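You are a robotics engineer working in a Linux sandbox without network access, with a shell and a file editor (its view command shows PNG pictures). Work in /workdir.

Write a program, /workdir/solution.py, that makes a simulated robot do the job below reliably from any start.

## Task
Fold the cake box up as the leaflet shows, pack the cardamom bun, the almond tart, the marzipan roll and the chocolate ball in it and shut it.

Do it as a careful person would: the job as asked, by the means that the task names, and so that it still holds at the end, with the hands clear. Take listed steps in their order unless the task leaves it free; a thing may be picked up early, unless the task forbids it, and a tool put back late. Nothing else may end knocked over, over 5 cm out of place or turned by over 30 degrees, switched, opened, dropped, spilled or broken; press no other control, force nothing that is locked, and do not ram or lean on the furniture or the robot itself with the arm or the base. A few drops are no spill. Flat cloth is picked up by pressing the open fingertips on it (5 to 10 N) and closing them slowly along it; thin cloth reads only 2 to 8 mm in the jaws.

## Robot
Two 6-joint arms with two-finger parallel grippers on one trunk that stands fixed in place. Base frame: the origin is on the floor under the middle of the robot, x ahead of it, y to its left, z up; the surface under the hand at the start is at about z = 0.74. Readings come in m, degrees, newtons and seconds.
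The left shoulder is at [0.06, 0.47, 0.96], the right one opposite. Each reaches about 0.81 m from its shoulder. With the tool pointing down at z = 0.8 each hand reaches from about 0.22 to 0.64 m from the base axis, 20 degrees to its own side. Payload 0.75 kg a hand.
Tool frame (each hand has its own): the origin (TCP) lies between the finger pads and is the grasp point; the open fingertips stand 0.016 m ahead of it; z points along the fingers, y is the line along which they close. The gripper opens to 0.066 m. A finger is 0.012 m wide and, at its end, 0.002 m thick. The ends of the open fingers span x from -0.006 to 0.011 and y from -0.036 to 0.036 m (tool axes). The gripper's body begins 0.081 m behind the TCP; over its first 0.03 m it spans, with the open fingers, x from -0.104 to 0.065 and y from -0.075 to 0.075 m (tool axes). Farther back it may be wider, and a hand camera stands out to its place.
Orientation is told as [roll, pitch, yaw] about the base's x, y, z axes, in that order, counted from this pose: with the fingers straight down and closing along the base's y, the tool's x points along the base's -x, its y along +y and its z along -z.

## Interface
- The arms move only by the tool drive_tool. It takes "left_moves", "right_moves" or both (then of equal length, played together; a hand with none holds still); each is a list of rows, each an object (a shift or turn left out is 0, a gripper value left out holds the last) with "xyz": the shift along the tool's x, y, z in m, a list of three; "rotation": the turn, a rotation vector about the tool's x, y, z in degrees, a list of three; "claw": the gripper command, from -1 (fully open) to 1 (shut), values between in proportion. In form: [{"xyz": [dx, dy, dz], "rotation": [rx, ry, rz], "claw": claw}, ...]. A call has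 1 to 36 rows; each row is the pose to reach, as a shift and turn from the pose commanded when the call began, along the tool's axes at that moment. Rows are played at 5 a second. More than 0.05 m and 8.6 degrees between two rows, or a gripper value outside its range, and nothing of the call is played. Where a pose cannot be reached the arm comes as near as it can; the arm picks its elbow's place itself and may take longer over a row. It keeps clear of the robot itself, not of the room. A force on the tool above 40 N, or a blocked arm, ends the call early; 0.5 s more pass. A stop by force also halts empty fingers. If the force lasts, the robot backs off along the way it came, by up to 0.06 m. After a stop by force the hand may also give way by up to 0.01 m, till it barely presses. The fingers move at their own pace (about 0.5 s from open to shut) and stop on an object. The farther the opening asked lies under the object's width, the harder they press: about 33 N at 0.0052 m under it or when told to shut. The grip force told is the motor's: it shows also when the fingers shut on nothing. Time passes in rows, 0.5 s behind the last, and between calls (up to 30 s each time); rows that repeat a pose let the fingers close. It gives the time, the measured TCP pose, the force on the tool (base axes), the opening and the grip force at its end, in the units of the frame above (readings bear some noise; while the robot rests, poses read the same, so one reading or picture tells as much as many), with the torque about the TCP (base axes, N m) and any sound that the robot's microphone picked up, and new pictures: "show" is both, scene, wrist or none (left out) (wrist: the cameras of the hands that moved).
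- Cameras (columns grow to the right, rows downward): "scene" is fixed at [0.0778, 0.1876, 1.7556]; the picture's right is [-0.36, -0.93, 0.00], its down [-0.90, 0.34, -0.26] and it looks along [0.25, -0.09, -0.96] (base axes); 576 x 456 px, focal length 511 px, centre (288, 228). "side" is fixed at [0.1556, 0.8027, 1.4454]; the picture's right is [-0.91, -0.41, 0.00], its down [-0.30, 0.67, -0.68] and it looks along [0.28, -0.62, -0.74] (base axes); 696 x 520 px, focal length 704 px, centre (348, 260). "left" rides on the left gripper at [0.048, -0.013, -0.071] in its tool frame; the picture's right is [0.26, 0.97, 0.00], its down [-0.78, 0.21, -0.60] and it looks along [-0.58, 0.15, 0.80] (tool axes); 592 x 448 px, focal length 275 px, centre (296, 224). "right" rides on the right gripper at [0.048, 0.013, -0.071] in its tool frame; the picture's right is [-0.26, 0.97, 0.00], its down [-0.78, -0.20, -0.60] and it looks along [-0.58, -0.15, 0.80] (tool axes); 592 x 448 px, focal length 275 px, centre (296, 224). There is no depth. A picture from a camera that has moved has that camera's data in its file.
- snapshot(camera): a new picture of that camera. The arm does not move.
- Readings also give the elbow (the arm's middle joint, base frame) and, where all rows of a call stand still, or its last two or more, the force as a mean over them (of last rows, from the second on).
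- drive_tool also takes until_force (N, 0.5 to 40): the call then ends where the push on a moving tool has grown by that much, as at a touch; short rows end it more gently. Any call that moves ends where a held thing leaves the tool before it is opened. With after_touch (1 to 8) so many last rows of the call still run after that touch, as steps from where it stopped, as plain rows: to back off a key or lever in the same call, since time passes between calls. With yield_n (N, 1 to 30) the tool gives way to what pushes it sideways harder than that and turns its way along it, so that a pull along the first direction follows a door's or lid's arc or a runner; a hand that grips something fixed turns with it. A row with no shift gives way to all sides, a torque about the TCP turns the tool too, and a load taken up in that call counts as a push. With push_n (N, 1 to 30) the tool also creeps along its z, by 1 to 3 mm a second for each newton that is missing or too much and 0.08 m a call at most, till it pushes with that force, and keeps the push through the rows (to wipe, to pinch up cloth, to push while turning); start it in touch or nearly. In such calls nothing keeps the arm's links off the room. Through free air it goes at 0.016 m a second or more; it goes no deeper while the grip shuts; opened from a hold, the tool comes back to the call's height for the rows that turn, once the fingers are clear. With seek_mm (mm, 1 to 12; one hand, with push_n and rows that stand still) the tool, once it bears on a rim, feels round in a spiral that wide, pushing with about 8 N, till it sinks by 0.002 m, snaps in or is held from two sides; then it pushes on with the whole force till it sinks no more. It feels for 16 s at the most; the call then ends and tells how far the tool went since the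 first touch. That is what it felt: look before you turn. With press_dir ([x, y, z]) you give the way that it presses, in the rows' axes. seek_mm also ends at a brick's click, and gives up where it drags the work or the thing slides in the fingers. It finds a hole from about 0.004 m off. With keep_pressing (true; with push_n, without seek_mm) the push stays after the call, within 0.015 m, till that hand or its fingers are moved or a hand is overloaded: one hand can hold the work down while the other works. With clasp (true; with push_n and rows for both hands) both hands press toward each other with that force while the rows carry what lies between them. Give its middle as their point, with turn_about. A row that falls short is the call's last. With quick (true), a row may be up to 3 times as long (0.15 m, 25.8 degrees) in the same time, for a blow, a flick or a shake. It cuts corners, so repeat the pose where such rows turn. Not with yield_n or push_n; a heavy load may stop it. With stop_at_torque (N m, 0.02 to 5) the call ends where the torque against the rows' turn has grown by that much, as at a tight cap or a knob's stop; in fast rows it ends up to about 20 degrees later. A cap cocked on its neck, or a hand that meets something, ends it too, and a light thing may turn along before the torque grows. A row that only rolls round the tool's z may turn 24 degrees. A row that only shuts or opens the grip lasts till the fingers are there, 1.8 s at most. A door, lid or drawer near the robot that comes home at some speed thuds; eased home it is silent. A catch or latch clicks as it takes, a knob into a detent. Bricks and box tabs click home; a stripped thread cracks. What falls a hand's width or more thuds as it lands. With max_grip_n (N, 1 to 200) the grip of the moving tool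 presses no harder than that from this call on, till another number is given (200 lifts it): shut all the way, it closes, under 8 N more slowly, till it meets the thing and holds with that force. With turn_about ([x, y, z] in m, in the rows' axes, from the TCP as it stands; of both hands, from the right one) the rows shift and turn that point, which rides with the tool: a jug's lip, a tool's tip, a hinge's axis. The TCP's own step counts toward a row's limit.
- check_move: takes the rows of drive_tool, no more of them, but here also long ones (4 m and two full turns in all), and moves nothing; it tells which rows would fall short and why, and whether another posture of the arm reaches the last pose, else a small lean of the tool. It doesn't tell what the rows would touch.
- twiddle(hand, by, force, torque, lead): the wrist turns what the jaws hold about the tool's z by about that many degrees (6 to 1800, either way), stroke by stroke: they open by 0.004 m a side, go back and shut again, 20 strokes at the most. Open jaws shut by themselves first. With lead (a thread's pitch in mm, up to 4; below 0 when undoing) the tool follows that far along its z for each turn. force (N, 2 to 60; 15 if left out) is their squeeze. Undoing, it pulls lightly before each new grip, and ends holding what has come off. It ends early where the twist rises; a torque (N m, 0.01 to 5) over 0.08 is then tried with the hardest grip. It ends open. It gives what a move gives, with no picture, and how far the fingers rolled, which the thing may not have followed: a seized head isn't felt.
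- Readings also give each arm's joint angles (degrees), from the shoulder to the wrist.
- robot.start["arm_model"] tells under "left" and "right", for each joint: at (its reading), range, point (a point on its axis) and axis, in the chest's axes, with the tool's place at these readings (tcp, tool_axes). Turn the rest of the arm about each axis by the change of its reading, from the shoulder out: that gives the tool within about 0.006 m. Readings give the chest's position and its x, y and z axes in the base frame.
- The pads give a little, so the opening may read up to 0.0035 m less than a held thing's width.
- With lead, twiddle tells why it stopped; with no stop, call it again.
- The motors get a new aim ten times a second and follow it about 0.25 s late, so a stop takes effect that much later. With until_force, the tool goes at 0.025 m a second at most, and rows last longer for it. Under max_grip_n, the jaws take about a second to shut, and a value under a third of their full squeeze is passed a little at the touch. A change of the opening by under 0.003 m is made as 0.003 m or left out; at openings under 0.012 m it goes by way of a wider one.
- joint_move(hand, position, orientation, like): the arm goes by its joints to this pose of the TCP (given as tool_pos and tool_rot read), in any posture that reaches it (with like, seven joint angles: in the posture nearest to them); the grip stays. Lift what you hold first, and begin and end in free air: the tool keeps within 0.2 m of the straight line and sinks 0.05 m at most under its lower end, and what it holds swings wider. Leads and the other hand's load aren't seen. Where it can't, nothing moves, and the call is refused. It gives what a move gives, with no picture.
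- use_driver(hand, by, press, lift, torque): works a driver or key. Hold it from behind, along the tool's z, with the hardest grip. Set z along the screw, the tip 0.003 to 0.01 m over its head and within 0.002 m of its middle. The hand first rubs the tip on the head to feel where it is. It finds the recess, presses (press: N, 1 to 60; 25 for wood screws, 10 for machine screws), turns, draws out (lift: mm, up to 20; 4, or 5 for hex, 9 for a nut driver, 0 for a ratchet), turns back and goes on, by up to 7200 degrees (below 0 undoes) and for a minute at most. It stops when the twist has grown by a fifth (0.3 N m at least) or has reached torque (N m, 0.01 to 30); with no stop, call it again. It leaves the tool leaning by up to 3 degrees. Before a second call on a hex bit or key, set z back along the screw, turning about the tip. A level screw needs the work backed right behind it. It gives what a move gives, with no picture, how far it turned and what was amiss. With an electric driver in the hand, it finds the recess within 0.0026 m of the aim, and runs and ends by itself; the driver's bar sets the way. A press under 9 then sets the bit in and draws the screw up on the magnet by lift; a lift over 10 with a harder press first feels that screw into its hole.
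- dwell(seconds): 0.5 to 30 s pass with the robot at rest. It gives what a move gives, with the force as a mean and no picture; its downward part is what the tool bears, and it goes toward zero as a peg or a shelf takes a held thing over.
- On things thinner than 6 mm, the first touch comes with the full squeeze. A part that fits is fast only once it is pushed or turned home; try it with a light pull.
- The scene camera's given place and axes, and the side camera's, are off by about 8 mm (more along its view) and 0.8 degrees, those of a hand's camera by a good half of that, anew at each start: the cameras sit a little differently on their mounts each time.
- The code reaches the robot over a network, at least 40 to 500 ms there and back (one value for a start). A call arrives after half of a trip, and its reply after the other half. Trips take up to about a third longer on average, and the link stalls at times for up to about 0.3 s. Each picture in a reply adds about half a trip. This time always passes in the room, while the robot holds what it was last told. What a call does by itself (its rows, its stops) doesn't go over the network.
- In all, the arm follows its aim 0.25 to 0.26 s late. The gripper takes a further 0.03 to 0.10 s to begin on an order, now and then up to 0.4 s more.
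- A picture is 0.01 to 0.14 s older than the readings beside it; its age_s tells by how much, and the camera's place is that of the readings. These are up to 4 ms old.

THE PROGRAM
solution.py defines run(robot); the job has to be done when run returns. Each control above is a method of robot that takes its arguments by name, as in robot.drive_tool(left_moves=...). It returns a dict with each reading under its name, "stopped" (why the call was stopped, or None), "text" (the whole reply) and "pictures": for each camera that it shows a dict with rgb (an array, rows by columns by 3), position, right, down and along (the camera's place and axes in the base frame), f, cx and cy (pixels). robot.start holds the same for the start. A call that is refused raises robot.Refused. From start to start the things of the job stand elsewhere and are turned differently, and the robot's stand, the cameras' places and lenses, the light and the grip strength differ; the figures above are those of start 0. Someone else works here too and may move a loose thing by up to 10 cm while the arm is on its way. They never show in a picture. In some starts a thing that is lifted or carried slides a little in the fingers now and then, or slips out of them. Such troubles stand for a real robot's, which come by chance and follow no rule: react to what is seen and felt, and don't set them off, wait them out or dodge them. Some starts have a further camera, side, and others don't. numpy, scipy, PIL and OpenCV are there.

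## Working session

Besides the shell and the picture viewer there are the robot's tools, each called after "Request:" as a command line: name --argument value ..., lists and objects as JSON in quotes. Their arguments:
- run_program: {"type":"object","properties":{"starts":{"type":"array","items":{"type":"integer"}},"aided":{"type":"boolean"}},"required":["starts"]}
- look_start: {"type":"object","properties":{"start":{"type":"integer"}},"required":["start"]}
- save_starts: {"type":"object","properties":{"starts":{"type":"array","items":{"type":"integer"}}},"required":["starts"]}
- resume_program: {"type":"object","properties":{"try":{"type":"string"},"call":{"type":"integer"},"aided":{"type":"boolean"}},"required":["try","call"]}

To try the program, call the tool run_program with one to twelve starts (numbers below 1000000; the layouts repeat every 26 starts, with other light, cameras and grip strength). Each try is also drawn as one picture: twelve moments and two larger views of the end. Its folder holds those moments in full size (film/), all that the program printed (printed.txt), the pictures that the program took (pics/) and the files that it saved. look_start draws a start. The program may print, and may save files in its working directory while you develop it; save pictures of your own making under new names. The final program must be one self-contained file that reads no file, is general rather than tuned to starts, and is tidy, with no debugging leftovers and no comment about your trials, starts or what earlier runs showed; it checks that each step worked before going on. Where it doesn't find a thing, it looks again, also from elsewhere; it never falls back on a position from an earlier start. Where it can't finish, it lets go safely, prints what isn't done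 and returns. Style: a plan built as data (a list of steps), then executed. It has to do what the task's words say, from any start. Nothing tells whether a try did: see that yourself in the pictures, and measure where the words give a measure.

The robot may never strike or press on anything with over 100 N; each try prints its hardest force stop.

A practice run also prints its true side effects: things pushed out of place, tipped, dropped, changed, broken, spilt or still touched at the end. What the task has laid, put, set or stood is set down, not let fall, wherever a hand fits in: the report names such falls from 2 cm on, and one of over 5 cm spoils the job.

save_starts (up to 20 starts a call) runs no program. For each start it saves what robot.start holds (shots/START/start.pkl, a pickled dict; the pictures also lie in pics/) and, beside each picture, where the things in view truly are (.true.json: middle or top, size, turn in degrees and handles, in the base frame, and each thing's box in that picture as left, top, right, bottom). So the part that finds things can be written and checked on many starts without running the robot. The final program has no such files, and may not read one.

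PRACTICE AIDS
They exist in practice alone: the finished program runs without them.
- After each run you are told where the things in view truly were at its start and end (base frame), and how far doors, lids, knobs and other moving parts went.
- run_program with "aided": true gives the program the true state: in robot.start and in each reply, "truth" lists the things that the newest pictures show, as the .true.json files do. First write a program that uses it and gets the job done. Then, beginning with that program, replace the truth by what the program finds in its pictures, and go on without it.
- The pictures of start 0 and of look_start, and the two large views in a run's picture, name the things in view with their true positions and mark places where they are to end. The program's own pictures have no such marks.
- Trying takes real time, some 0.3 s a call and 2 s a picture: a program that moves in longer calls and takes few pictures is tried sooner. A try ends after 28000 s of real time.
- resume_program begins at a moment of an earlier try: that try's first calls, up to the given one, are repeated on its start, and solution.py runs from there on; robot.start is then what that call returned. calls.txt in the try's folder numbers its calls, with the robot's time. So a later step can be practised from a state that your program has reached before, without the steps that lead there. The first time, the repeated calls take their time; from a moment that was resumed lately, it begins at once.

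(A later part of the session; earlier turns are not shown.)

```bash
cd /workdir && for s in 158 181; do echo "## $s"; sed -n '/=== STEP 21/,$p' runs/083_start$s/log.txt | grep -v "^  FIT" | cut -c1-170 | head -48; done
```

```text
## 158
=== STEP 21 shut the lid 1789 t2276
  1791 travel<tip_lid_over r 2281.4 [4.5 -110.3 93.0] e 4.5 1.7 3.0 / 0.2 -0.4 -0.5 ff 0 0 0 F 7 12 -7 b -2 w 65.5 0.0
GLANCE r 1793 t2281 341 116 -6 d -4.5 1.0 1.1 fw90 iw179 bw40(-3) l6(+5) f43 rs90 rfe90 rbe97 rw87(-4) ls90 lfe90 lbe96 lw82 
  1795 tip_lid_over<shut_lid r 2284.8 [3.1 -91.1 41.0] e 3.1 0.9 1.0 / 0.1 -0.5 -0.5 ff 0 0 0 F -4 -10 6 b 1 w 65.5 0.1
  1797 tip_lid_over<shut_lid r 2286.7 [1.5 -82.6 38.7] e 1.5 -0.6 -1.3 / -0.3 -0.2 -0.4 ff 0 0 0 F -6 -12 6 b -0 w 65.5 0.0
  1799 travel<tip_lid_over l 2291.7 [5.4 265.4 87.3] e 5.8 1.0 -4.0 / -1.0 -0.9 0.5 ff 0 0 0 F -7 -2 6 b -2 w 65.9 0.1
  1801 tip_lid_over<shut_lid l 2294.2 [-0.9 178.2 75.0] e -1.1 -0.9 -6.2 / -0.5 0.4 0.1 ff 0 0 0 F 6 2 -5 b -11 w 65.9 0.1
  1803 tip_lid_over<shut_lid l 2297.6 [-2.2 107.1 115.6] e -2.0 -2.1 -4.2 / 0.2 -0.2 -0.8 ff -0 -1 -1 F 9 1 -9 b -2 w 65.7 0.0
  1805 tip_lid_over<shut_lid l 2300.7 [-2.2 56.2 105.1] e -1.8 -3.1 -5.2 / 0.6 -0.2 -1.3 ff -0 -2 -2 F -7 5 7 b 0 w 65.9 0.2
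  1805 tip_lid_over<shut_lid r 2300.7 [0.8 -80.7 38.8] e 0.8 1.3 -1.2 / -0.3 -0.1 -0.2 ff 0 1 0 F -4 -9 4 b -1 w 65.5 0.0
  1807 tip_lid_over<shut_lid l 2302.8 [1.9 78.5 41.9] e 1.6 -0.3 -3.7 / 0.1 -0.3 -0.3 ff -0 -4 -2 F -1 16 -8 b -2 w 65.9 0.4
  1807 tip_lid_over<shut_lid r 2302.8 [0.7 -80.7 36.7] e 0.7 1.3 -3.3 / -0.3 0.2 -0.4 ff 0 4 0 F 0 -12 7 b 2 w 65.5 0.0
  1809 tip_lid_over<shut_lid l 2306.1 [10.4 77.6 55.4] e 9.9 -0.3 10.0 / -1.4 -2.0 0.9 ff -0 -4 -2 F -5 29 11 b 13 w 65.0 0.1
STOP 1811 stopped in row 5 (left hand): the force on the tool passed its limit a
  1811 tip_lid_over<shut_lid l 2308.2 [16.2 56.8 82.7] e 0.0 0.0 0.0 / 0.0 0.0 0.0 ff 0 0 0 F 4 0 3 b 11 w 65.7 0.1
STOP 1813 stopped in row 4 (left hand): the force on the tool passed its limit a
  1813 tip_lid_over<shut_lid l 2310.2 [19.3 52.3 84.6] e 0.0 0.0 0.0 / 0.0 0.0 0.0 ff 0 0 0 F 2 -1 1 b 9 w 65.7 0.1
  1813 tip_lid_over<shut_lid r 2310.2 [17.9 -96.0 27.7] e 0.0 0.0 0.0 / 0.0 0.0 0.0 ff 0 0 0 F -2 -5 2 b -4 w 65.5 0.0
  1815 tip_lid_over<shut_lid r 2313.4 [-1.9 -149.7 106.8] e -1.9 0.3 -3.2 / -0.1 0.2 0.3 ff 0 0 0 F 7 10 -7 b -3 w 65.5 0.1
  RISE 43.6
STOP 1817 stopped in row 8 (left hand): the force on the tool passed its limit a
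  1817 lower<tuck_flap l 2316.1 [17.7 48.3 77.6] e 0.0 0.0 0.0 / 0.0 0.0 0.0 ff 0 0 0 F 9 -6 -5 b -4 w 65.7 0.0
  1817 lower<tuck_flap r 2316.1 [1.0 -147.8 110.3] e 0.0 0.0 0.0 / 0.0 0.0 0.0 ff 0 0 0 F -1 -2 -1 b -3 w 45.6 0.1
  RISE 32.9
  RISE 32.9
  1819 lower<tuck_flap l 2323.9 [8.8 78.3 57.1] e 9.3 -0.2 12.2 / -1.2 -1.4 1.4 ff -0 -0 -2 F -3 8 15 b 10 w 65.7 0.1
  1819 lower<tuck_flap r 2323.9 [-1.8 -128.4 146.0] e -2.0 -0.1 -4.0 / -0.3 0.5 -0.0 ff 0 0 0 F -0 1 2 b -4 w 45.6 0.1
  RISE 21.6
  RISE 21.6
  1821 tuck_flap<<genexpr> r 2326.4 [-1.0 -86.8 113.0] e -0.9 1.0 -1.5 / -0.5 -0.3 0.0 ff 0 0 0 F -6 -9 5 b 1 w 45.6 0.1
  1823 tuck_flap<<genexpr> r 2328.1 [-0.9 -81.8 100.8] e -0.9 0.7 1.2 / 0.3 -0.1 0.3 ff 0 0 0 F -7 -10 8 b 3 w 45.4 0.0
  RISE 21.5
  1825 lower<tuck_flap l 2330.4 [6.2 77.7 54.7] e 6.8 -1.1 9.7 / -1.1 -1.2 1.5 ff -0 -1 -2 F 11 -2 1 b 7 w 65.5 0.0
  1825 lower<tuck_flap r 2330.4 [1.6 -64.7 101.1] e 1.7 4.4 9.4 / 1.3 -0.2 -0.2 ff 0 2 0 F -6 -15 12 b 6 w 44.6 0.1
  RISE 21.7
  RISE 21.7
  1827 lower<tuck_flap l 2332.3 [0.8 71.8 53.4] e 1.2 -6.8 8.5 / -1.3 -0.5 1.1 ff -0 -4 -2 F 10 -0 -1 b 5 w 65.2 0.0
  1827 lower<tuck_flap r 2332.3 [-1.6 -54.1 102.1] e -1.6 8.0 12.3 / 1.5 -0.0 -0.0 ff 0 4 0 F -4 -14 14 b 9 w 44.6 0.1
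  RISE 23.0
  RISE 23.0
  1829 lower<tuck_flap l 2334.2 [0.0 70.7 56.7] e 0.4 -7.8 11.9 / -1.7 -0.7 1.0 ff -0 -4 -2 F -9 18 14 b 11 w 64.8 0.1
  1829 lower<tuck_flap r 2334.2 [-3.0 -53.4 95.7] e -2.9 11.0 18.1 / 2.3 -0.2 0.2 ff 0 4 0 F -5 -15 19 b 13 w 37.8 0.0
  RISE 22.4
  RISE 22.4
  1831 lower<tuck_flap l 2336.1 [0.4 70.7 59.8] e 0.6 -7.4 15.1 / -2.0 -0.6 0.7 ff -0 -4 -2 F -13 23 20 b 9 w 64.2 0.1
  1831 lower<tuck_flap r 2336.1 [-2.9 -53.0 95.8] e -2.8 11.4 18.1 / 2.4 -0.2 0.2 ff 0 4 0 F -5 -14 17 b 12 w 37.8 0.0
  RISE 22.3
  RISE 22.3
## 181
=== STEP 21 shut the lid 2169 t2459
  2171 travel<tip_lid_over r 2463.7 [3.9 -113.8 93.3] e 3.9 -1.8 3.3 / -0.2 -0.8 -0.6 ff 0 0 0 F 7 12 -8 b -3 w 66.0 0.1
GLANCE r 2173 t2464 345 110 -6 d -10.3 2.2 0.9 fw90 iw179 bw40 l4(+3) f62 rs90 rfe90 rbe95 rw83(-13) ls90 lfe90 lbe93 lw85 
  2175 tip_lid_over<shut_lid r 2466.5 [1.2 -94.8 42.1] e 1.2 -2.8 2.1 / -0.3 -0.8 -0.7 ff 0 0 0 F -5 -11 7 b 1 w 66.0 0.0
  2177 tip_lid_over<shut_lid r 2468.2 [2.3 -84.7 39.3] e 2.3 -2.7 -0.7 / -0.6 -0.6 -0.4 ff 0 0 0 F -7 -12 5 b -1 w 66.0 0.0
  2179 travel<tip_lid_over l 2473.0 [1.4 262.7 86.1] e 1.1 -3.5 -2.5 / -0.7 0.8 -0.4 ff 0 0 0 F -8 -3 7 b -3 w 66.0 0.1
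  2181 tip_lid_over<shut_lid l 2475.3 [-3.5 177.2 74.0] e -4.1 -3.9 -4.5 / -0.5 1.2 -0.3 ff 0 0 0 F 6 3 -3 b -9 w 66.0 0.0
  2183 tip_lid_over<shut_lid l 2478.6 [-3.1 110.5 117.3] e -3.4 -2.9 -1.5 / 0.4 1.0 -1.0 ff -0 -1 -1 F 10 2 -11 b -3 w 65.7 0.0
  2185 tip_lid_over<shut_lid l 2481.2 [-6.6 59.6 106.6] e -6.6 -3.1 -4.5 / 0.9 0.4 -1.3 ff -0 -2 -2 F -8 6 7 b 0 w 65.7 0.0
  2185 tip_lid_over<shut_lid r 2481.2 [0.9 -82.1 39.3] e 0.9 -0.1 -0.7 / -0.5 -0.2 -0.4 ff -0 1 0 F -3 -7 4 b -0 w 66.0 0.1
  2187 tip_lid_over<shut_lid l 2483.1 [-3.0 78.3 44.0] e -2.6 -0.5 -1.5 / 0.0 0.8 -0.1 ff -0 -4 -2 F -2 18 -7 b -2 w 66.0 0.6
  2187 tip_lid_over<shut_lid r 2483.1 [-1.1 -79.8 40.1] e -1.1 2.2 0.1 / 0.2 -0.3 -0.5 ff 0 4 0 F 4 -7 5 b -1 w 66.0 0.0
  2189 tip_lid_over<shut_lid l 2486.1 [3.5 78.1 56.1] e 3.4 0.2 10.6 / -1.1 -0.7 0.5 ff -0 -4 -2 F -5 25 7 b 9 w 64.8 0.1
STOP 2191 stopped in row 7 (left hand): the force on the tool passed its limit a
  2191 tip_lid_over<shut_lid l 2488.4 [14.9 57.9 83.1] e 0.0 0.0 0.0 / 0.0 0.0 0.0 ff 0 0 0 F 2 -1 4 b 12 w 65.7 0.0
STOP 2193 stopped in row 4 (left hand): the force on the tool passed its limit a
  2193 tip_lid_over<shut_lid l 2490.1 [16.3 52.2 84.1] e 0.0 0.0 0.0 / 0.0 0.0 0.0 ff 0 0 0 F -2 2 3 b 5 w 65.4 0.0
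  2193 tip_lid_over<shut_lid r 2490.1 [16.3 -94.8 31.7] e 0.0 0.0 0.0 / 0.0 0.0 0.0 ff 0 0 0 F 4 2 -0 b -4 w 66.0 0.1
  2195 tip_lid_over<shut_lid r 2492.6 [-1.7 -150.1 109.2] e -1.7 -0.1 -0.8 / -0.4 0.4 0.2 ff 0 0 0 F 7 11 -8 b -3 w 66.0 0.1
  RISE 42.9
  2199 lower<tuck_flap l 2502.3 [2.2 78.6 48.1] e 2.8 0.1 2.5 / 0.0 -0.1 1.2 ff -0 -0 -2 F -4 9 11 b 6 w 65.4 0.0
  2199 lower<tuck_flap r 2502.3 [-1.7 -127.9 146.8] e -1.9 0.5 -2.9 / -0.2 0.6 -0.1 ff 0 0 0 F 4 3 4 b -0 w 45.0 0.0
  RISE 12.4
  RISE 12.4
STOP 2201 stopped in row 7 (right hand): the force on the tool passed its limit 
  2201 tuck_flap<<genexpr> r 2504.8 [5.5 -102.8 78.7] e 0.0 0.0 0.0 / 0.0 0.0 0.0 ff 0 0 0 F 5 8 -2 b -1 w 44.1 0.0
STOP 2203 stopped in row 4 (right hand): the force on the tool passed its limit 
  2203 tuck_flap<<genexpr> r 2506.6 [7.9 -97.8 79.0] e 0.0 0.0 0.0 / 0.0 0.0 0.0 ff 0 0 0 F 4 3 1 b 0 w 44.1 0.0
  RISE 12.6
  2205 lower<tuck_flap l 2508.9 [7.3 86.4 52.6] e 7.9 7.6 6.9 / 0.1 -1.1 1.8 ff -0 -1 -2 F 13 -4 -4 b 3 w 65.4 0.1
  2205 lower<tuck_flap r 2508.9 [3.7 -69.1 98.5] e 3.7 -0.2 7.2 / 0.6 -0.1 -0.4 ff 0 2 0 F -5 -19 14 b 7 w 43.8 0.2
  RISE 27.1
  RISE 27.1
  2207 lower<tuck_flap l 2510.5 [7.7 87.2 54.9] e 8.3 8.6 9.3 / -0.2 -1.0 1.5 ff -0 -1 -2 F -10 12 2 b 4 w 65.1 0.1
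  2207 lower<tuck_flap r 2510.5 [3.8 -68.8 98.5] e 3.8 0.1 7.2 / 0.6 -0.1 -0.4 ff 0 2 0 F -3 -19 14 b 8 w 43.8 0.0
  RISE 26.4
  RISE 26.4
  2209 lower<tuck_flap l 2512.0 [8.3 87.6 56.6] e 8.8 9.2 11.3 / -0.6 -1.0 1.4 ff -0 -1 -2 F -12 16 14 b 14 w 65.1 0.0
  2209 lower<tuck_flap r 2512.0 [4.0 -68.6 98.5] e 4.0 0.2 7.1 / 0.6 -0.1 -0.4 ff 0 2 0 F -2 -17 14 b 8 w 44.1 0.0
  RISE 26.0
  RISE 26.0
  2211 lower<tuck_flap l 2513.6 [5.8 78.9 57.4] e 6.8 0.7 12.3 / -1.3 -0.6 2.2 ff -0 -4 -2 F -8 16 12 b 4 w 64.8 0.1
  2211 lower<tuck_flap r 2513.6 [-3.0 -56.6 99.2] e -3.1 5.4 9.9 / 1.0 0.1 -0.1 ff 0 4 0 F -4 -15 14 b 8 w 43.8 0.1
  RISE 25.5
  RISE 25.5
  2213 lower<tuck_flap l 2515.5 [6.7 77.5 63.3] e 7.4 -0.4 18.6 / -1.8 -1.3 1.6 ff -0 -4 -2 F -16 22 19 b 9 w 64.2 0.0
  2213 lower<tuck_flap r 2515.5 [-5.2 -56.3 93.4] e -5.2 8.1 16.2 / 1.8 0.0 0.0 ff 0 4 0 F -6 -19 21 b 14 w 36.9 0.1
  RISE 25.1
```

```bash
cd /workdir && cat fin/c_arm.py
```

```text
# ------------------------------------------------------------------------------ moving the arms

# Where the fingertips are to be. place is that of the point lying offset mm along the tool's y
# from the middle between them; claw is the opening to ask for (mm); force is to act on the world.
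Aim = namedtuple('Aim', 'place axes claw force offset', defaults=(None, np.zeros(3), 0))
Drive = namedtuple('Drive', 'aim q lag command')


def raised(aim, height):
    return aim._replace(place=aim.place + height * UP, force=np.zeros(3))


def between(start, end, share):
    """A pose on the straight way between two."""
    return (start[0] + (end[0] - start[0]) * share, start[1] @ turn(turn_of(start[1].T @ end[1]) * share))


def steps_between(start, end, shift, swing):
    far, wide = np.linalg.norm(end[0] - start[0]), np.linalg.norm(turn_of(start[1].T @ end[1]))
    return max(1, int(np.ceil(max(far / shift, wide / swing) - 1e-6)))


class Arm:
    """One arm. Its joints are soft and stick, so each command leads the aim by what they will lack."""

    def __init__(self, hand, reply):
        self.hand, self.calibration, self.sliding, self.q = hand, np.zeros(18), np.zeros(6), None
        self.read(reply)
        self.restart()

    def read(self, reply):
        def reading(name):
            return np.array(reply[f'{self.hand}_{name}'], float)

        rough = np.radians(reading('joint angles')[[0, 1, 3, 4, 5, 6]]) * JOINT_SIGN[self.hand]
        axes = Rotation.from_euler('xyz', reading('tool_rot'), degrees=True).as_matrix() @ DOWNWARD
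        q = inverse(self.hand, reading('tool_pos'), axes, rough)
        if q is None or np.abs(q - rough).max() > 0.004:
            q = rough
        if self.q is not None:
            self.sliding = np.clip(self.sliding + (q - self.q) / np.radians(0.12), -1, 1)
        self.q, self.force, self.torque = q, reading('ft_force'), reading('ft_torque')
        self.width, self.squeeze = 1000 * float(reading('width')), float(reading('finger_force'))

    def restart(self):
        """Aim at where the arm is, as the robot itself does after a stop."""
        self.bias = np.zeros(6)
        self.drive = Drive(Aim(*self.tips()), self.q, np.zeros(6), forward(self.hand, self.q))

    def calibrate(self, calibration):
        self.calibration = calibration
        self.drive = self.drive._replace(aim=Aim(*self.tips(self.drive.q)))

    @property
    def aim(self):
        return self.drive.aim._replace(claw=None)

    def tips(self, q=None):
        """The true place of the middle between the fingertips, and the tool's axes."""
        q = self.q if q is None else q
        place, axes = forward(self.hand, q + joint_errors(self.calibration, q))
        return place + axes @ TIP, axes

    def finger(self, sign):
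        place, axes = self.tips()
        return place + axes[:, 1] * sign * self.width / 2000

    def borne(self):
        """The force with which the hand bears down, less the joints' friction."""
        lever = jacobian(self.q)[:3, 1]
        return (lever @ self.force + 2 * self.sliding[1] + 0.9 * self.sliding[2]) / lever[2]

    def joints(self, aim, near=None):
        place = aim.place - aim.axes @ (TIP + [0, aim.offset / 1000, 0])
        q = inverse(self.hand, place, aim.axes, self.drive.q if near is None else near)
        if q is not None:
            q = q - joint_errors(self.calibration, q)
        if q is None or (q < JOINT_LOW).any() or (q > JOINT_HIGH).any():
            raise Unreachable(f'the {self.hand} hand does not reach {np.round(aim.place, 2)}')
        return q

    def reaches(self, *aims):
        try:
            return all(abs(self.joints(aim)[4]) > 0.2 for aim in aims)
        except Unreachable:
            return False

    def plan(self, aims, speed, swing):
        """One Drive for each row on the way through these aims."""
        drives = [self.drive]
        for aim in aims:
            last = drives[-1].aim
            start = (last.place + last.axes[:, 1] * (aim.offset - last.offset) / 1000, last.axes)
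            for share in ramp(0, 1, steps_between(start, aim, speed / 1000, swing)):
                force = last.force + (np.array(aim.force, float) - last.force) * share
                drives.append(self.follow(drives[-1], Aim(*between(start, aim, share), aim.claw, force, aim.offset)))
        return drives[1:]

    def follow(self, last, aim):
        q = self.joints(aim, last.q)
        lag = np.clip(last.lag + 4 * (q - last.q), -DEAD_BAND, DEAD_BAND)
        lever = aim.axes @ (TIP + [0, aim.offset / 1000, 0])
        give = jacobian(q).T @ np.r_[aim.force, np.cross(lever, aim.force)] / STIFFNESS
        loaded = np.array([1, np.clip(1 + aim.force[2] / 28, 0.55, 1), 1, 1, 1, 1])
        command = np.clip(q + lag * loaded - self.bias + give, JOINT_LOW, JOINT_HIGH)
        return Drive(aim, q, lag, forward(self.hand, command))


class Rig:
    """Both arms and the cameras."""

    def __init__(self, robot):
        self.robot, self.reply, self.clicks, self.scene_pose = robot, robot.start, 0, None
        self.arms = {hand: Arm(hand, robot.start) for hand in SHOULDER}
        self.gains = {camera: white_balance(data['rgb']) for camera, data in robot.start['pictures'].items()}

    def take(self, reply):
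        self.reply = reply
        self.clicks += sum(line.count('click') for line in reply['text'].split('\n') if line.startswith('heard'))
        for arm in self.arms.values():
            arm.read(reply)

    def dwell(self, seconds):
        self.take(self.robot.dwell(seconds=seconds))

    def picture(self, camera):
        data = self.robot.snapshot(camera=camera)['pictures'][camera]
        picture = Picture(camera, data, self.gains[camera], self.arms[camera].q if camera in self.arms else None)
        if camera in self.arms:
            picture.place, picture.axes = camera_pose(camera, self.arms[camera].calibration, picture.q)
        elif self.scene_pose:
            picture.place, picture.axes = self.scene_pose
        return picture

    def move(self, ways, speed=25, swing=5, hold=0, free=False, grip=None):
        """Take hands through lists of aims, at so many mm and degrees a row; False if a force stopped them.

        hold repeats the last row, grip limits the squeeze from now on, and in free air the arms
        learn from where they come to rest.
        """
        plans = {hand: self.arms[hand].plan(aims, speed, swing) for hand, aims in ways.items()}
        count = max(len(plan) for plan in plans.values()) + hold
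        rows = [{hand: plan[min(i, len(plan) - 1)] for hand, plan in plans.items()} for i in range(count)]
        before = {hand: self.arms[hand].drive.q for hand in ways}
        for _ in range(count + 3):
            rows = rows[self.play(rows, {} if grip is None else {'max_grip_n': grip}):]
            if 'held' not in (self.reply['stopped'] or 'held'):
                for hand in ways:
                    self.arms[hand].restart()
                return False
            if not rows:
                break
        for hand in ways if free else ():
            arm = self.arms[hand]
            arm.bias += 0.4 * (np.abs(arm.drive.q - before[hand]) > DEAD_BAND) * (arm.q - arm.drive.q)
        return True

    def play(self, rows, options):
        """Play as many of the rows as fit into one call, and tell how many are done."""
        start = {hand: self.arms[hand].drive.command for hand in rows[0]}
        last, moves, source = start, {f'{hand}_moves': [] for hand in start}, []
        for i, row in enumerate(rows):
            parts = max(steps_between(last[hand], drive.command, 0.049, 8.4) for hand, drive in row.items())
            if i and (len(source) + parts > 36 or any(steps_between(start[hand], drive.command, 9, 150) > 1
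                                                      for hand, drive in row.items())):
                break
            for hand, drive in row.items():
                origin, axes = start[hand]
                claw = {} if drive.aim.claw is None else {'claw': float(np.clip(1 - 2 * drive.aim.claw / JAWS, -1, 1))}
                for share in ramp(0, 1, parts):
                    place, turned = between(last[hand], drive.command, share)
                    moves[f'{hand}_moves'].append({'xyz': (axes.T @ (place - origin)).tolist(),
                                                   'rotation': turn_of(axes.T @ turned).tolist(), **claw})
            last, source = {hand: drive.command for hand, drive in row.items()}, source + [i] * parts
        if 'short' in self.robot.check_move(**moves)['text']:
            raise Unreachable(f'the {" or ".join(start)} hand would fall short')
        self.take(self.robot.drive_tool(**moves, **options))
        stop = re.search(r'row (\d+)', self.reply['stopped'] or '')
        done = source[min(int(stop[1]), len(source)) - 1] if stop else source[-1]
        for hand, drive in rows[done].items():
            arm = self.arms[hand]
            arm.drive = drive._replace(command=forward(hand, arm.q)) if self.reply['stopped'] else drive
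        return done if self.reply['stopped'] else done + 1

    def arc(self, hand, start, end):
        """Aims on the way from one aim to another on which the joints turn evenly."""
        arm = self.arms[hand]
        first = arm.joints(start)
        last = arm.joints(end, first)
        count = int(np.abs(last - first).max() / 0.08) + 1
        return [Aim(*arm.tips(first + (last - first) * share), end.claw) for share in ramp(0, 1, count)]


class Bearing:
    """One hand bears on the work with a steady force while it goes through rows; pose makes a row an Aim."""

    def __init__(self, rig, hand, force, pose):
        self.rig, self.arm, self.force, self.pose = rig, rig.arms[hand], force, pose
        self.asked, self.pull = 0.7 * force, np.zeros(3)

    def aims(self, rows):
        return [self.pose(row)._replace(force=self.pull - self.asked * UP) for row in rows]

    def trim(self, moved, gain=0.45):
        """Ask for more or less force after a move; tells how much was lacking."""
        if not moved:
            self.asked *= 0.75
            return self.force
        lack = min(self.force - self.arm.borne(), 1.5 * (32 - np.linalg.norm(self.arm.force)))
        self.asked = np.clip(self.asked + np.clip(lack * gain, -6, 6), 3, 50)
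        return lack

    def go(self, rows, chunk=3, hold=0, gain=0.45, speed=40, grip=None):
        """Play rows a few at a time and trim the force in between."""
        for i in range(0, len(rows), chunk):
            way, last = {self.arm.hand: self.aims(rows[i:i + chunk])}, i + chunk >= len(rows)
            lack = self.trim(self.rig.move(way, speed, 8.01, hold * last, grip=grip), gain)
        return lack

    def build(self, row, done=bool):
        for gain in (0.9, 0.8, 0.6, 0.5, 0.5):
            if -3 < self.go([row], hold=1, gain=gain) < 3 or done():
                break
```

```bash
cd /workdir && sed -n 1,160p fin/f_fold.py
```

```text
# ------------------------------------------------------------------------------ breaking the creases

def seat(job, hinge, force, setback, lean=0, width=JAWS):
    """Press the left hand's inner fingertip on the card behind a crease. Rows are (lean, width, claw)."""
    def pose(row):
        lean, width, claw = row
        return hinge.aim((-setback, 3 + 2 * sin(lean)), lean, claw, finger=-width / 2)

    job.land('left', lambda: pose((lean, width, width)))
    job.loose = [{hinge.name: (max(-3, job.angle(hinge.name) - 15), min(108, job.angle(hinge.name) + 48))}]
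    bearing = Bearing(job.rig, 'left', force, pose)
    bearing.build((lean, width, None))
    return bearing


def unseat(job, hinge, bearing):
    """Open, stand the hand up, lift it and see what angle the crease has kept."""
    for _ in range(4):
        lean = max(1, np.degrees(np.arcsin(bearing.arm.aim.axes[2, 1] * hinge.outer)))
        widths = ramp(bearing.arm.width, JAWS, max(2, int(lean / 7) + 1))
        bearing.asked *= 0.55
        rows = [(lean, widths[0], widths[0]), *zip(ramp(lean, 0, len(widths)), widths, widths)]
        if job.move('left', bearing.aims(rows), speed=40, swing=8.01, grip=200):
            break
    job.lift('left')
    job.look(hinge.view, [job.rig.picture('left')])


def pinch_up(job, hinge, squeeze, top):
    """First lift of a flat panel: one tip on the table behind its edge, one on the card; squeeze and lean."""
    arm, span, lean = job.arms['left'], hinge.length + 4, -1.3
    width = min(JAWS, span + 5)
    bearing = seat(job, hinge, 24, 4, lean, width)
    unloaded = arm.torque @ arm.tips()[1][:, 0]
    for _ in range(12):
        axes = arm.tips()[1]
        drop = -axes[2, 1] * hinge.outer * width
        if drop > 2.9 or drop > 1.9 and abs(arm.torque @ axes[:, 0] - unloaded) > 0.35:
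            break
        lean -= np.clip(0.6 * (2.2 - drop), 0.25, 0.7)
        bearing.go([(lean, width, None)], hold=1, gain=0.3)
    bearing.go([(lean, w, span - 10) for w in np.linspace(width, span, 3)], hold=6, grip=squeeze)
    for goal in ramp(lean, top, 6):
        if arm.width < span - 8 or arm.width < span - 6 and arm.squeeze < 2:
            break
        bearing.go([(a, arm.width, None) for a in ramp(lean, goal, 6 if lean < 10 else 3)], chunk=9)
        lean = goal
    unseat(job, hinge, bearing)


def lever_up(job, hinge, most=None):
    """Bend a panel that is off the table further: catch its edge on the outer finger and lean, to most at most."""
    arm, length, rest, top = job.arms['left'], hinge.length, job.angle(hinge.name), 45
    setback = min(22, 61 - length * cos(rest), 0.6 * rest)
    bearing = seat(job, hinge, 20, setback)
    least = 0 if most is None else setback * cos(top) + length * cos(most - top) - 3
    bearing.go([(0, w, least) for w in ramp(JAWS, setback + length * cos(rest), 3)], hold=6, grip=6)
    edge = np.sqrt(length ** 2 - min(length, abs(arm.width - setback + 1)) ** 2)

    def width(lean):
        return setback * cos(lean) + np.sqrt(max(4, length ** 2 - (edge + setback * sin(lean)) ** 2))

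    for start, end in zip(np.linspace(0, top, 7), ramp(0, top, 6)):
        excess = arm.width - width(start)
        bearing.go([(lean, max(3, width(lean) + excess), None) for lean in ramp(start, end, 3)])
    bearing.go([(top, arm.width, None)], hold=5)
    unseat(job, hinge, bearing)


def fold_over(job, hinge, angle):
    """Fold a standing panel far over toward the inner finger, so that it springs back to upright."""
    setback, top = min(42, 60 - hinge.length * cos(job.angle(hinge.name))), 42
    bearing = seat(job, hinge, 18, setback)
    if 'side' in hinge.name:
        job.loose += [{hinge.name.replace('side', f'{end} ear'): (-45, 10)} for end in ('front', 'back')]
    width = (setback - 1) * sin(angle) / sin(angle - top)
    bearing.go([(lean, JAWS, None) for lean in ramp(0, top, 10)], chunk=2)
    bearing.go([(top, w, w) for w in ramp(JAWS, width, 12)], hold=3, grip=20)
    job.rig.dwell(6)
    bearing.asked *= 0.8
    bearing.go([(top, w, w) for w in ramp(width, JAWS, 6)], chunk=30, grip=200)
    unseat(job, hinge, bearing)


def bend(job, name, goal, spot, most=None):
    """Work a crease until it stays at goal by itself."""
    hinge, folds = Hinge(job, name), 0
    for stroke in range(12):
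        if job.angle(name) >= goal or folds == 3:
            return
        place(job, spot)
        if job.angle(name) < 7:
            pinch_up(job, hinge, (9, 8, 11)[stroke % 3], 44 if name == 'inner wall' else 34)
        elif job.angle(name) < 58:
            lever_up(job, hinge, most)
        else:
            fold_over(job, hinge, max(140, goal + 67) + 3 * folds)
            folds += 1


def swing_ear(job, side, end):
    """One fingertip stands on the floor while the other swings an ear far round toward it."""
    sx, sy, name = (1 if side == 'right' else -1), (1 if end == 'back' else -1), f'{side} {end} ear'
    start, bulge = max(0, job.angle(name)), max(0, 50 * cos(job.angle(f'{side} side')))

    def along(angle):
        return np.array([-sx * sin(angle), sy * cos(angle)])

    pin, angles = 44 * along(160), np.linspace(start, 155, 15)
    reaches = [np.interp(a, (start, 160), (28, 44)) * along(a) + (3 + max(0, bulge * cos(a)) / 2) * along(a - 90) - pin
               for a in angles]
    reaches.insert(0, JAWS * along(start - 80))
    spins = np.unwrap([heading(reach) for reach in reaches], period=360)
    rows = list(zip(spins, np.minimum(np.linalg.norm(reaches, axis=1), JAWS), [start, *angles]))

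    def pose(row, flip):
        spin, width, angle = row
        slant, jaws = np.array([sx * np.interp(angle, (35, 90), (-7, 3)), 0]), polar(spin)
        slant += (7 - slant @ jaws) * jaws
        aim = job.aim((*pin + (sx * 91.4, sy * 73.3), 3), heading(slant), np.hypot(*slant), spin + 180 * flip, width)
        return aim._replace(offset=(flip - 0.5) * width)

    def wrist_turn(flip):
        with suppress(Unreachable):
            return np.abs(np.unwrap([job.arms['left'].joints(pose(row, flip))[5] for row in rows])).max()
        return np.inf

    flip = min((0, 1), key=wrist_turn)
    job.land('left', lambda: pose(rows[0], flip), 0.082)
    job.loose = [{f'{side} side': (66, 99), name: (-20, 100)}]
    bearing = Bearing(job.rig, 'left', 22, lambda row: pose(row, flip))
    bearing.build(rows[0])
    bearing.go(rows[1:], hold=15, speed=25)
    spin, width, _ = rows[1 + np.argmin(np.abs(angles - 83))]
    bearing.asked *= 0.7
    bearing.go(list(zip(ramp(spins[-1], spin, 6), ramp(rows[-1][1], min(JAWS, width + 12), 6), [99] * 6)), 9, speed=20)
    job.lift('left', 0.085)
    job.look(Hinge(job, f'{side} side', (0, sy * 73.3 + 30)).view, [job.rig.picture('left')])


def turn_in_ear(job, side, end, goal, spot):
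    for _ in range(3):
        if job.angle(f'{side} {end} ear') < goal:
            place(job, spot)
            swing_ear(job, side, end)


# ------------------------------------------------------------------------------- the front wall

SIDES = ('left', 'right')
LOCKED = {'front wall': 90, 'inner wall': 180, 'left side': 90, 'right side': 90, 'left front ear': 90,
          'right front ear': 90}
ROLL = {'front wall': (44, 100), 'inner wall': (12, 186)}


def hold_floor(job):
    job.hold_down('left', (-5, 45, 3), -90, 27, 90, 20)
```

```bash
cd /workdir && for s in 157 158 160 161 163 166 167 171 173 175 179 181; do echo "## $s"; for st in 2 5; do sed -n "/=== STEP $st /,/=== STEP $((st+1)) /p" runs/083_start$s/log.txt | grep -E "fold_over|=== end" | cut -c1-140 | awk '/=== end/{print "   ", $0; next} {print}' | grep -E "ff [-0-9]+ [-0-9]+ -[0-9]+|=== end" | awk '/=== end/{print; next}{printf "%s,%s,%s b%s | ", $5,$6,$7,$(NF-3)}' | cut -c1-250; done; done
```

```text
## 157
[42.8,198.1,2.1] b18 | [42.8,198.0,2.4] b15 | [42.9,197.4,2.3] b14 | [42.9,196.8,2.7] b19 | [42.5,196.3,2.9] b13 | [43.0,196.4,3.4] b14 | [43.4,196.5,3.4] b15 | [43.8,196.5,3.5] b20 | [43.3,196.8,3.3] b19 | [42.3,195.8,3.2] b15 | [44.7,199.5,1.8] b1 
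[-45.4,200.0,1.7] b15 | [-45.1,200.1,1.9] b15 | [-44.9,200.1,1.5] b19 | [-45.0,200.5,1.5] b15 | [-41.4,201.1,1.7] b13 | [-40.8,201.3,1.5] b11 | [-41.5,202.0,1.5] b13 | [-41.3,202.2,1.7] b8 | [-41.3,202.3,1.7] b10 | [-35.0,202.4,1.9] b21 | [-42.7,200.
## 158
    === end None 511 t659 377 148 6 d -4.8 -1.8 -0.2 rs72 rw88 
[-43.9,200.3,3.3] b16 | [-43.8,200.0,3.6] b15 | [-43.5,199.7,3.8] b18 | [-43.4,199.8,4.0] b15 | [-43.2,199.7,4.3] b12 | [-43.9,199.4,4.5] b13 | [-44.2,199.3,4.6] b9 | [-42.4,198.9,4.5] b9 | [-41.6,198.8,4.6] b7 | [-36.5,198.3,4.9] b21 | [-39.8,199.6,
## 160
[43.1,198.6,3.9] b16 | [42.9,198.2,4.3] b14 | [42.1,198.2,4.4] b11 | [39.6,198.2,4.2] b17 | [39.4,198.4,4.2] b15 | [39.2,198.6,4.3] b16 | [39.7,199.1,3.9] b21 | [40.5,198.9,4.4] b20 | [39.8,198.5,4.4] b18 | [39.1,198.3,4.3] b16 | [42.2,200.3,3.8] b4 
[-44.3,199.8,4.4] b13 | [-44.0,200.0,4.4] b14 | [-44.0,199.7,4.3] b17 | [-43.7,199.8,4.8] b17 | [-43.5,199.6,4.9] b16 | [-43.9,199.6,5.0] b11 | [-46.0,199.8,4.8] b10 | [-45.0,199.8,5.0] b11 | [-44.6,199.8,5.1] b9 | [-36.7,198.9,5.3] b20 | [-39.9,200.
## 161
[44.6,199.8,3.3] b17 | [44.4,199.9,3.6] b17 | [44.3,199.8,4.1] b11 | [43.1,198.9,4.1] b16 | [40.5,198.4,4.1] b15 | [41.1,198.0,4.1] b18 | [41.3,198.1,4.3] b19 | [42.0,198.4,3.8] b19 | [41.8,198.2,4.2] b15 | [40.5,197.6,3.9] b15 | [41.2,197.6,3.3] b6 
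[-42.7,200.4,3.4] b8 | [-42.6,200.5,3.6] b10 | [-42.5,200.5,3.6] b15 | [-42.2,200.2,3.9] b17 | [-42.0,200.2,4.1] b14 | [-42.2,200.3,4.2] b11 | [-43.1,200.2,4.2] b10 | [-43.0,200.0,4.4] b6 | [-43.4,200.0,4.5] b7 | [-38.0,199.1,4.4] b23 | [-40.9,199.4,
## 163
    === end None 635 t567 370 143 8 d 2.1 0.6 -0.2 rs72 rw89 
[-46.6,201.1,1.9] b12 | [-46.4,201.1,1.8] b15 | [-46.4,201.3,2.3] b18 | [-46.2,201.1,2.1] b16 | [-46.1,201.1,2.3] b13 | [-46.1,201.4,2.3] b11 | [-45.7,201.4,2.5] b12 | [-45.8,201.9,2.6] b11 | [-46.2,202.2,2.5] b11 | [-39.2,202.0,2.7] b22 | [-44.3,201
## 166
[43.8,199.3,2.7] b12 | [44.0,199.7,3.2] b14 | [43.5,199.2,3.3] b14 | [43.2,199.1,3.6] b8 | [43.0,199.0,3.6] b18 | [43.0,199.0,3.8] b15 | [43.6,200.6,3.7] b21 | [43.2,200.7,3.7] b21 | [43.0,200.8,3.4] b19 | [42.6,200.2,3.8] b15 | [43.3,201.2,2.8] b4 |
[-44.3,201.4,2.8] b12 | [-44.1,201.5,3.1] b12 | [-44.0,201.3,3.0] b15 | [-43.8,201.5,3.1] b16 | [-43.8,201.4,3.4] b13 | [-43.8,201.2,3.5] b10 | [-44.0,201.4,3.5] b11 | [-44.0,201.3,3.6] b6 | [-44.1,201.3,3.6] b9 | [-37.1,200.9,3.8] b23 | [-41.8,200.3
## 167
[43.8,199.5,2.8] b18 | [43.6,199.4,3.0] b17 | [43.5,199.2,3.4] b14 | [43.2,199.0,3.8] b10 | [43.3,198.7,4.0] b18 | [44.1,199.3,4.0] b20 | [45.2,200.1,3.5] b19 | [44.8,200.2,3.7] b17 | [44.9,200.0,4.0] b19 | [40.3,199.6,2.5] b10 |     === end None 138
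[-44.5,200.9,2.9] b8 | [-44.5,200.8,2.9] b12 | [-44.5,201.1,3.0] b16 | [-44.1,200.9,3.0] b15 | [-44.0,201.1,3.5] b12 | [-44.0,201.0,3.6] b10 | [-44.9,201.4,3.6] b10 | [-47.5,201.4,3.6] b8 | [-37.5,200.7,3.7] b22 | [-43.9,200.0,3.0] b7 | [-46.3,200.8,
## 171
[42.9,200.5,3.0] b15 | [43.2,200.1,3.5] b16 | [43.1,199.8,4.0] b13 | [41.0,198.5,4.4] b19 | [40.2,198.0,4.7] b15 | [40.4,198.2,4.7] b16 | [40.9,198.3,4.3] b18 | [41.0,198.2,4.5] b19 | [40.5,198.0,4.5] b18 | [40.2,198.3,4.3] b16 | [41.4,198.6,2.9] b2 
[-46.7,201.2,3.2] b12 | [-46.5,201.2,3.4] b14 | [-46.3,201.2,3.5] b16 | [-46.3,201.4,3.4] b16 | [-45.7,201.5,3.5] b13 | [-46.5,200.8,3.1] b11 | [-45.0,200.4,3.3] b10 | [-45.5,200.5,3.3] b10 | [-46.4,200.8,3.3] b10 | [-38.2,200.0,3.6] b20 | [-45.7,200
## 173
    === end None 613 t586 380 158 6 d -0.6 3.9 0.4 rs72 rw88 
[-43.5,199.5,3.5] b10 | [-43.5,199.3,3.5] b12 | [-42.8,199.8,3.3] b16 | [-42.7,199.9,3.4] b16 | [-42.6,199.9,3.8] b14 | [-43.6,199.6,3.8] b13 | [-45.6,200.2,3.6] b14 | [-44.0,200.4,3.8] b9 | [-43.6,200.2,3.8] b12 | [-36.7,199.5,3.8] b21 | [-42.3,199.
## 175
[42.7,198.2,3.0] b12 | [41.2,198.2,3.0] b12 | [40.2,197.9,3.5] b9 | [37.8,196.9,3.9] b18 | [37.1,196.7,3.8] b16 | [38.2,196.9,3.7] b20 | [38.3,197.0,4.0] b18 | [39.0,196.9,3.9] b17 | [38.7,196.8,3.6] b18 | [37.3,196.2,3.8] b17 | [41.1,199.7,2.6] b-0 
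[-45.9,200.5,2.7] b7 | [-45.6,200.7,3.0] b11 | [-45.4,200.8,3.1] b15 | [-44.3,200.8,3.5] b4 | [-44.0,201.2,3.2] b8 | [-43.4,201.3,3.4] b8 | [-36.1,201.1,3.6] b23 | [-44.4,201.5,2.9] b7 | [-47.3,202.1,2.8] b11 | [-47.2,202.3,2.9] b14 | [-47.1,202.4,2.
## 179
    === end None 387 t422 359 181 8 d -2.0 1.9 0.7 rs76 rw89 
[-45.2,201.7,3.0] b17 | [-45.3,201.2,3.2] b16 | [-45.2,201.2,3.2] b17 | [-45.0,201.0,3.6] b18 | [-44.7,201.0,3.8] b15 | [-45.0,201.0,3.8] b15 | [-44.9,201.0,4.1] b15 | [-44.1,201.1,3.9] b12 | [-43.3,201.1,4.0] b9 | [-37.7,200.9,4.3] b22 | [-43.6,201.
## 181
    === end None 567 t656 375 148 8 d -9.9 -1.8 0.0 rs71 rw84 
[-48.1,200.8,2.4] b14 | [-48.1,200.6,2.5] b17 | [-47.8,200.8,2.9] b18 | [-46.7,200.9,3.1] b13 | [-46.3,200.6,3.2] b13 | [-48.4,201.0,3.6] b12 | [-48.0,201.0,3.4] b10 | [-49.1,200.6,3.7] b8 | [-39.0,199.9,4.1] b21 | [-43.3,200.4,3.0] b9 | [-45.3,201.0
```

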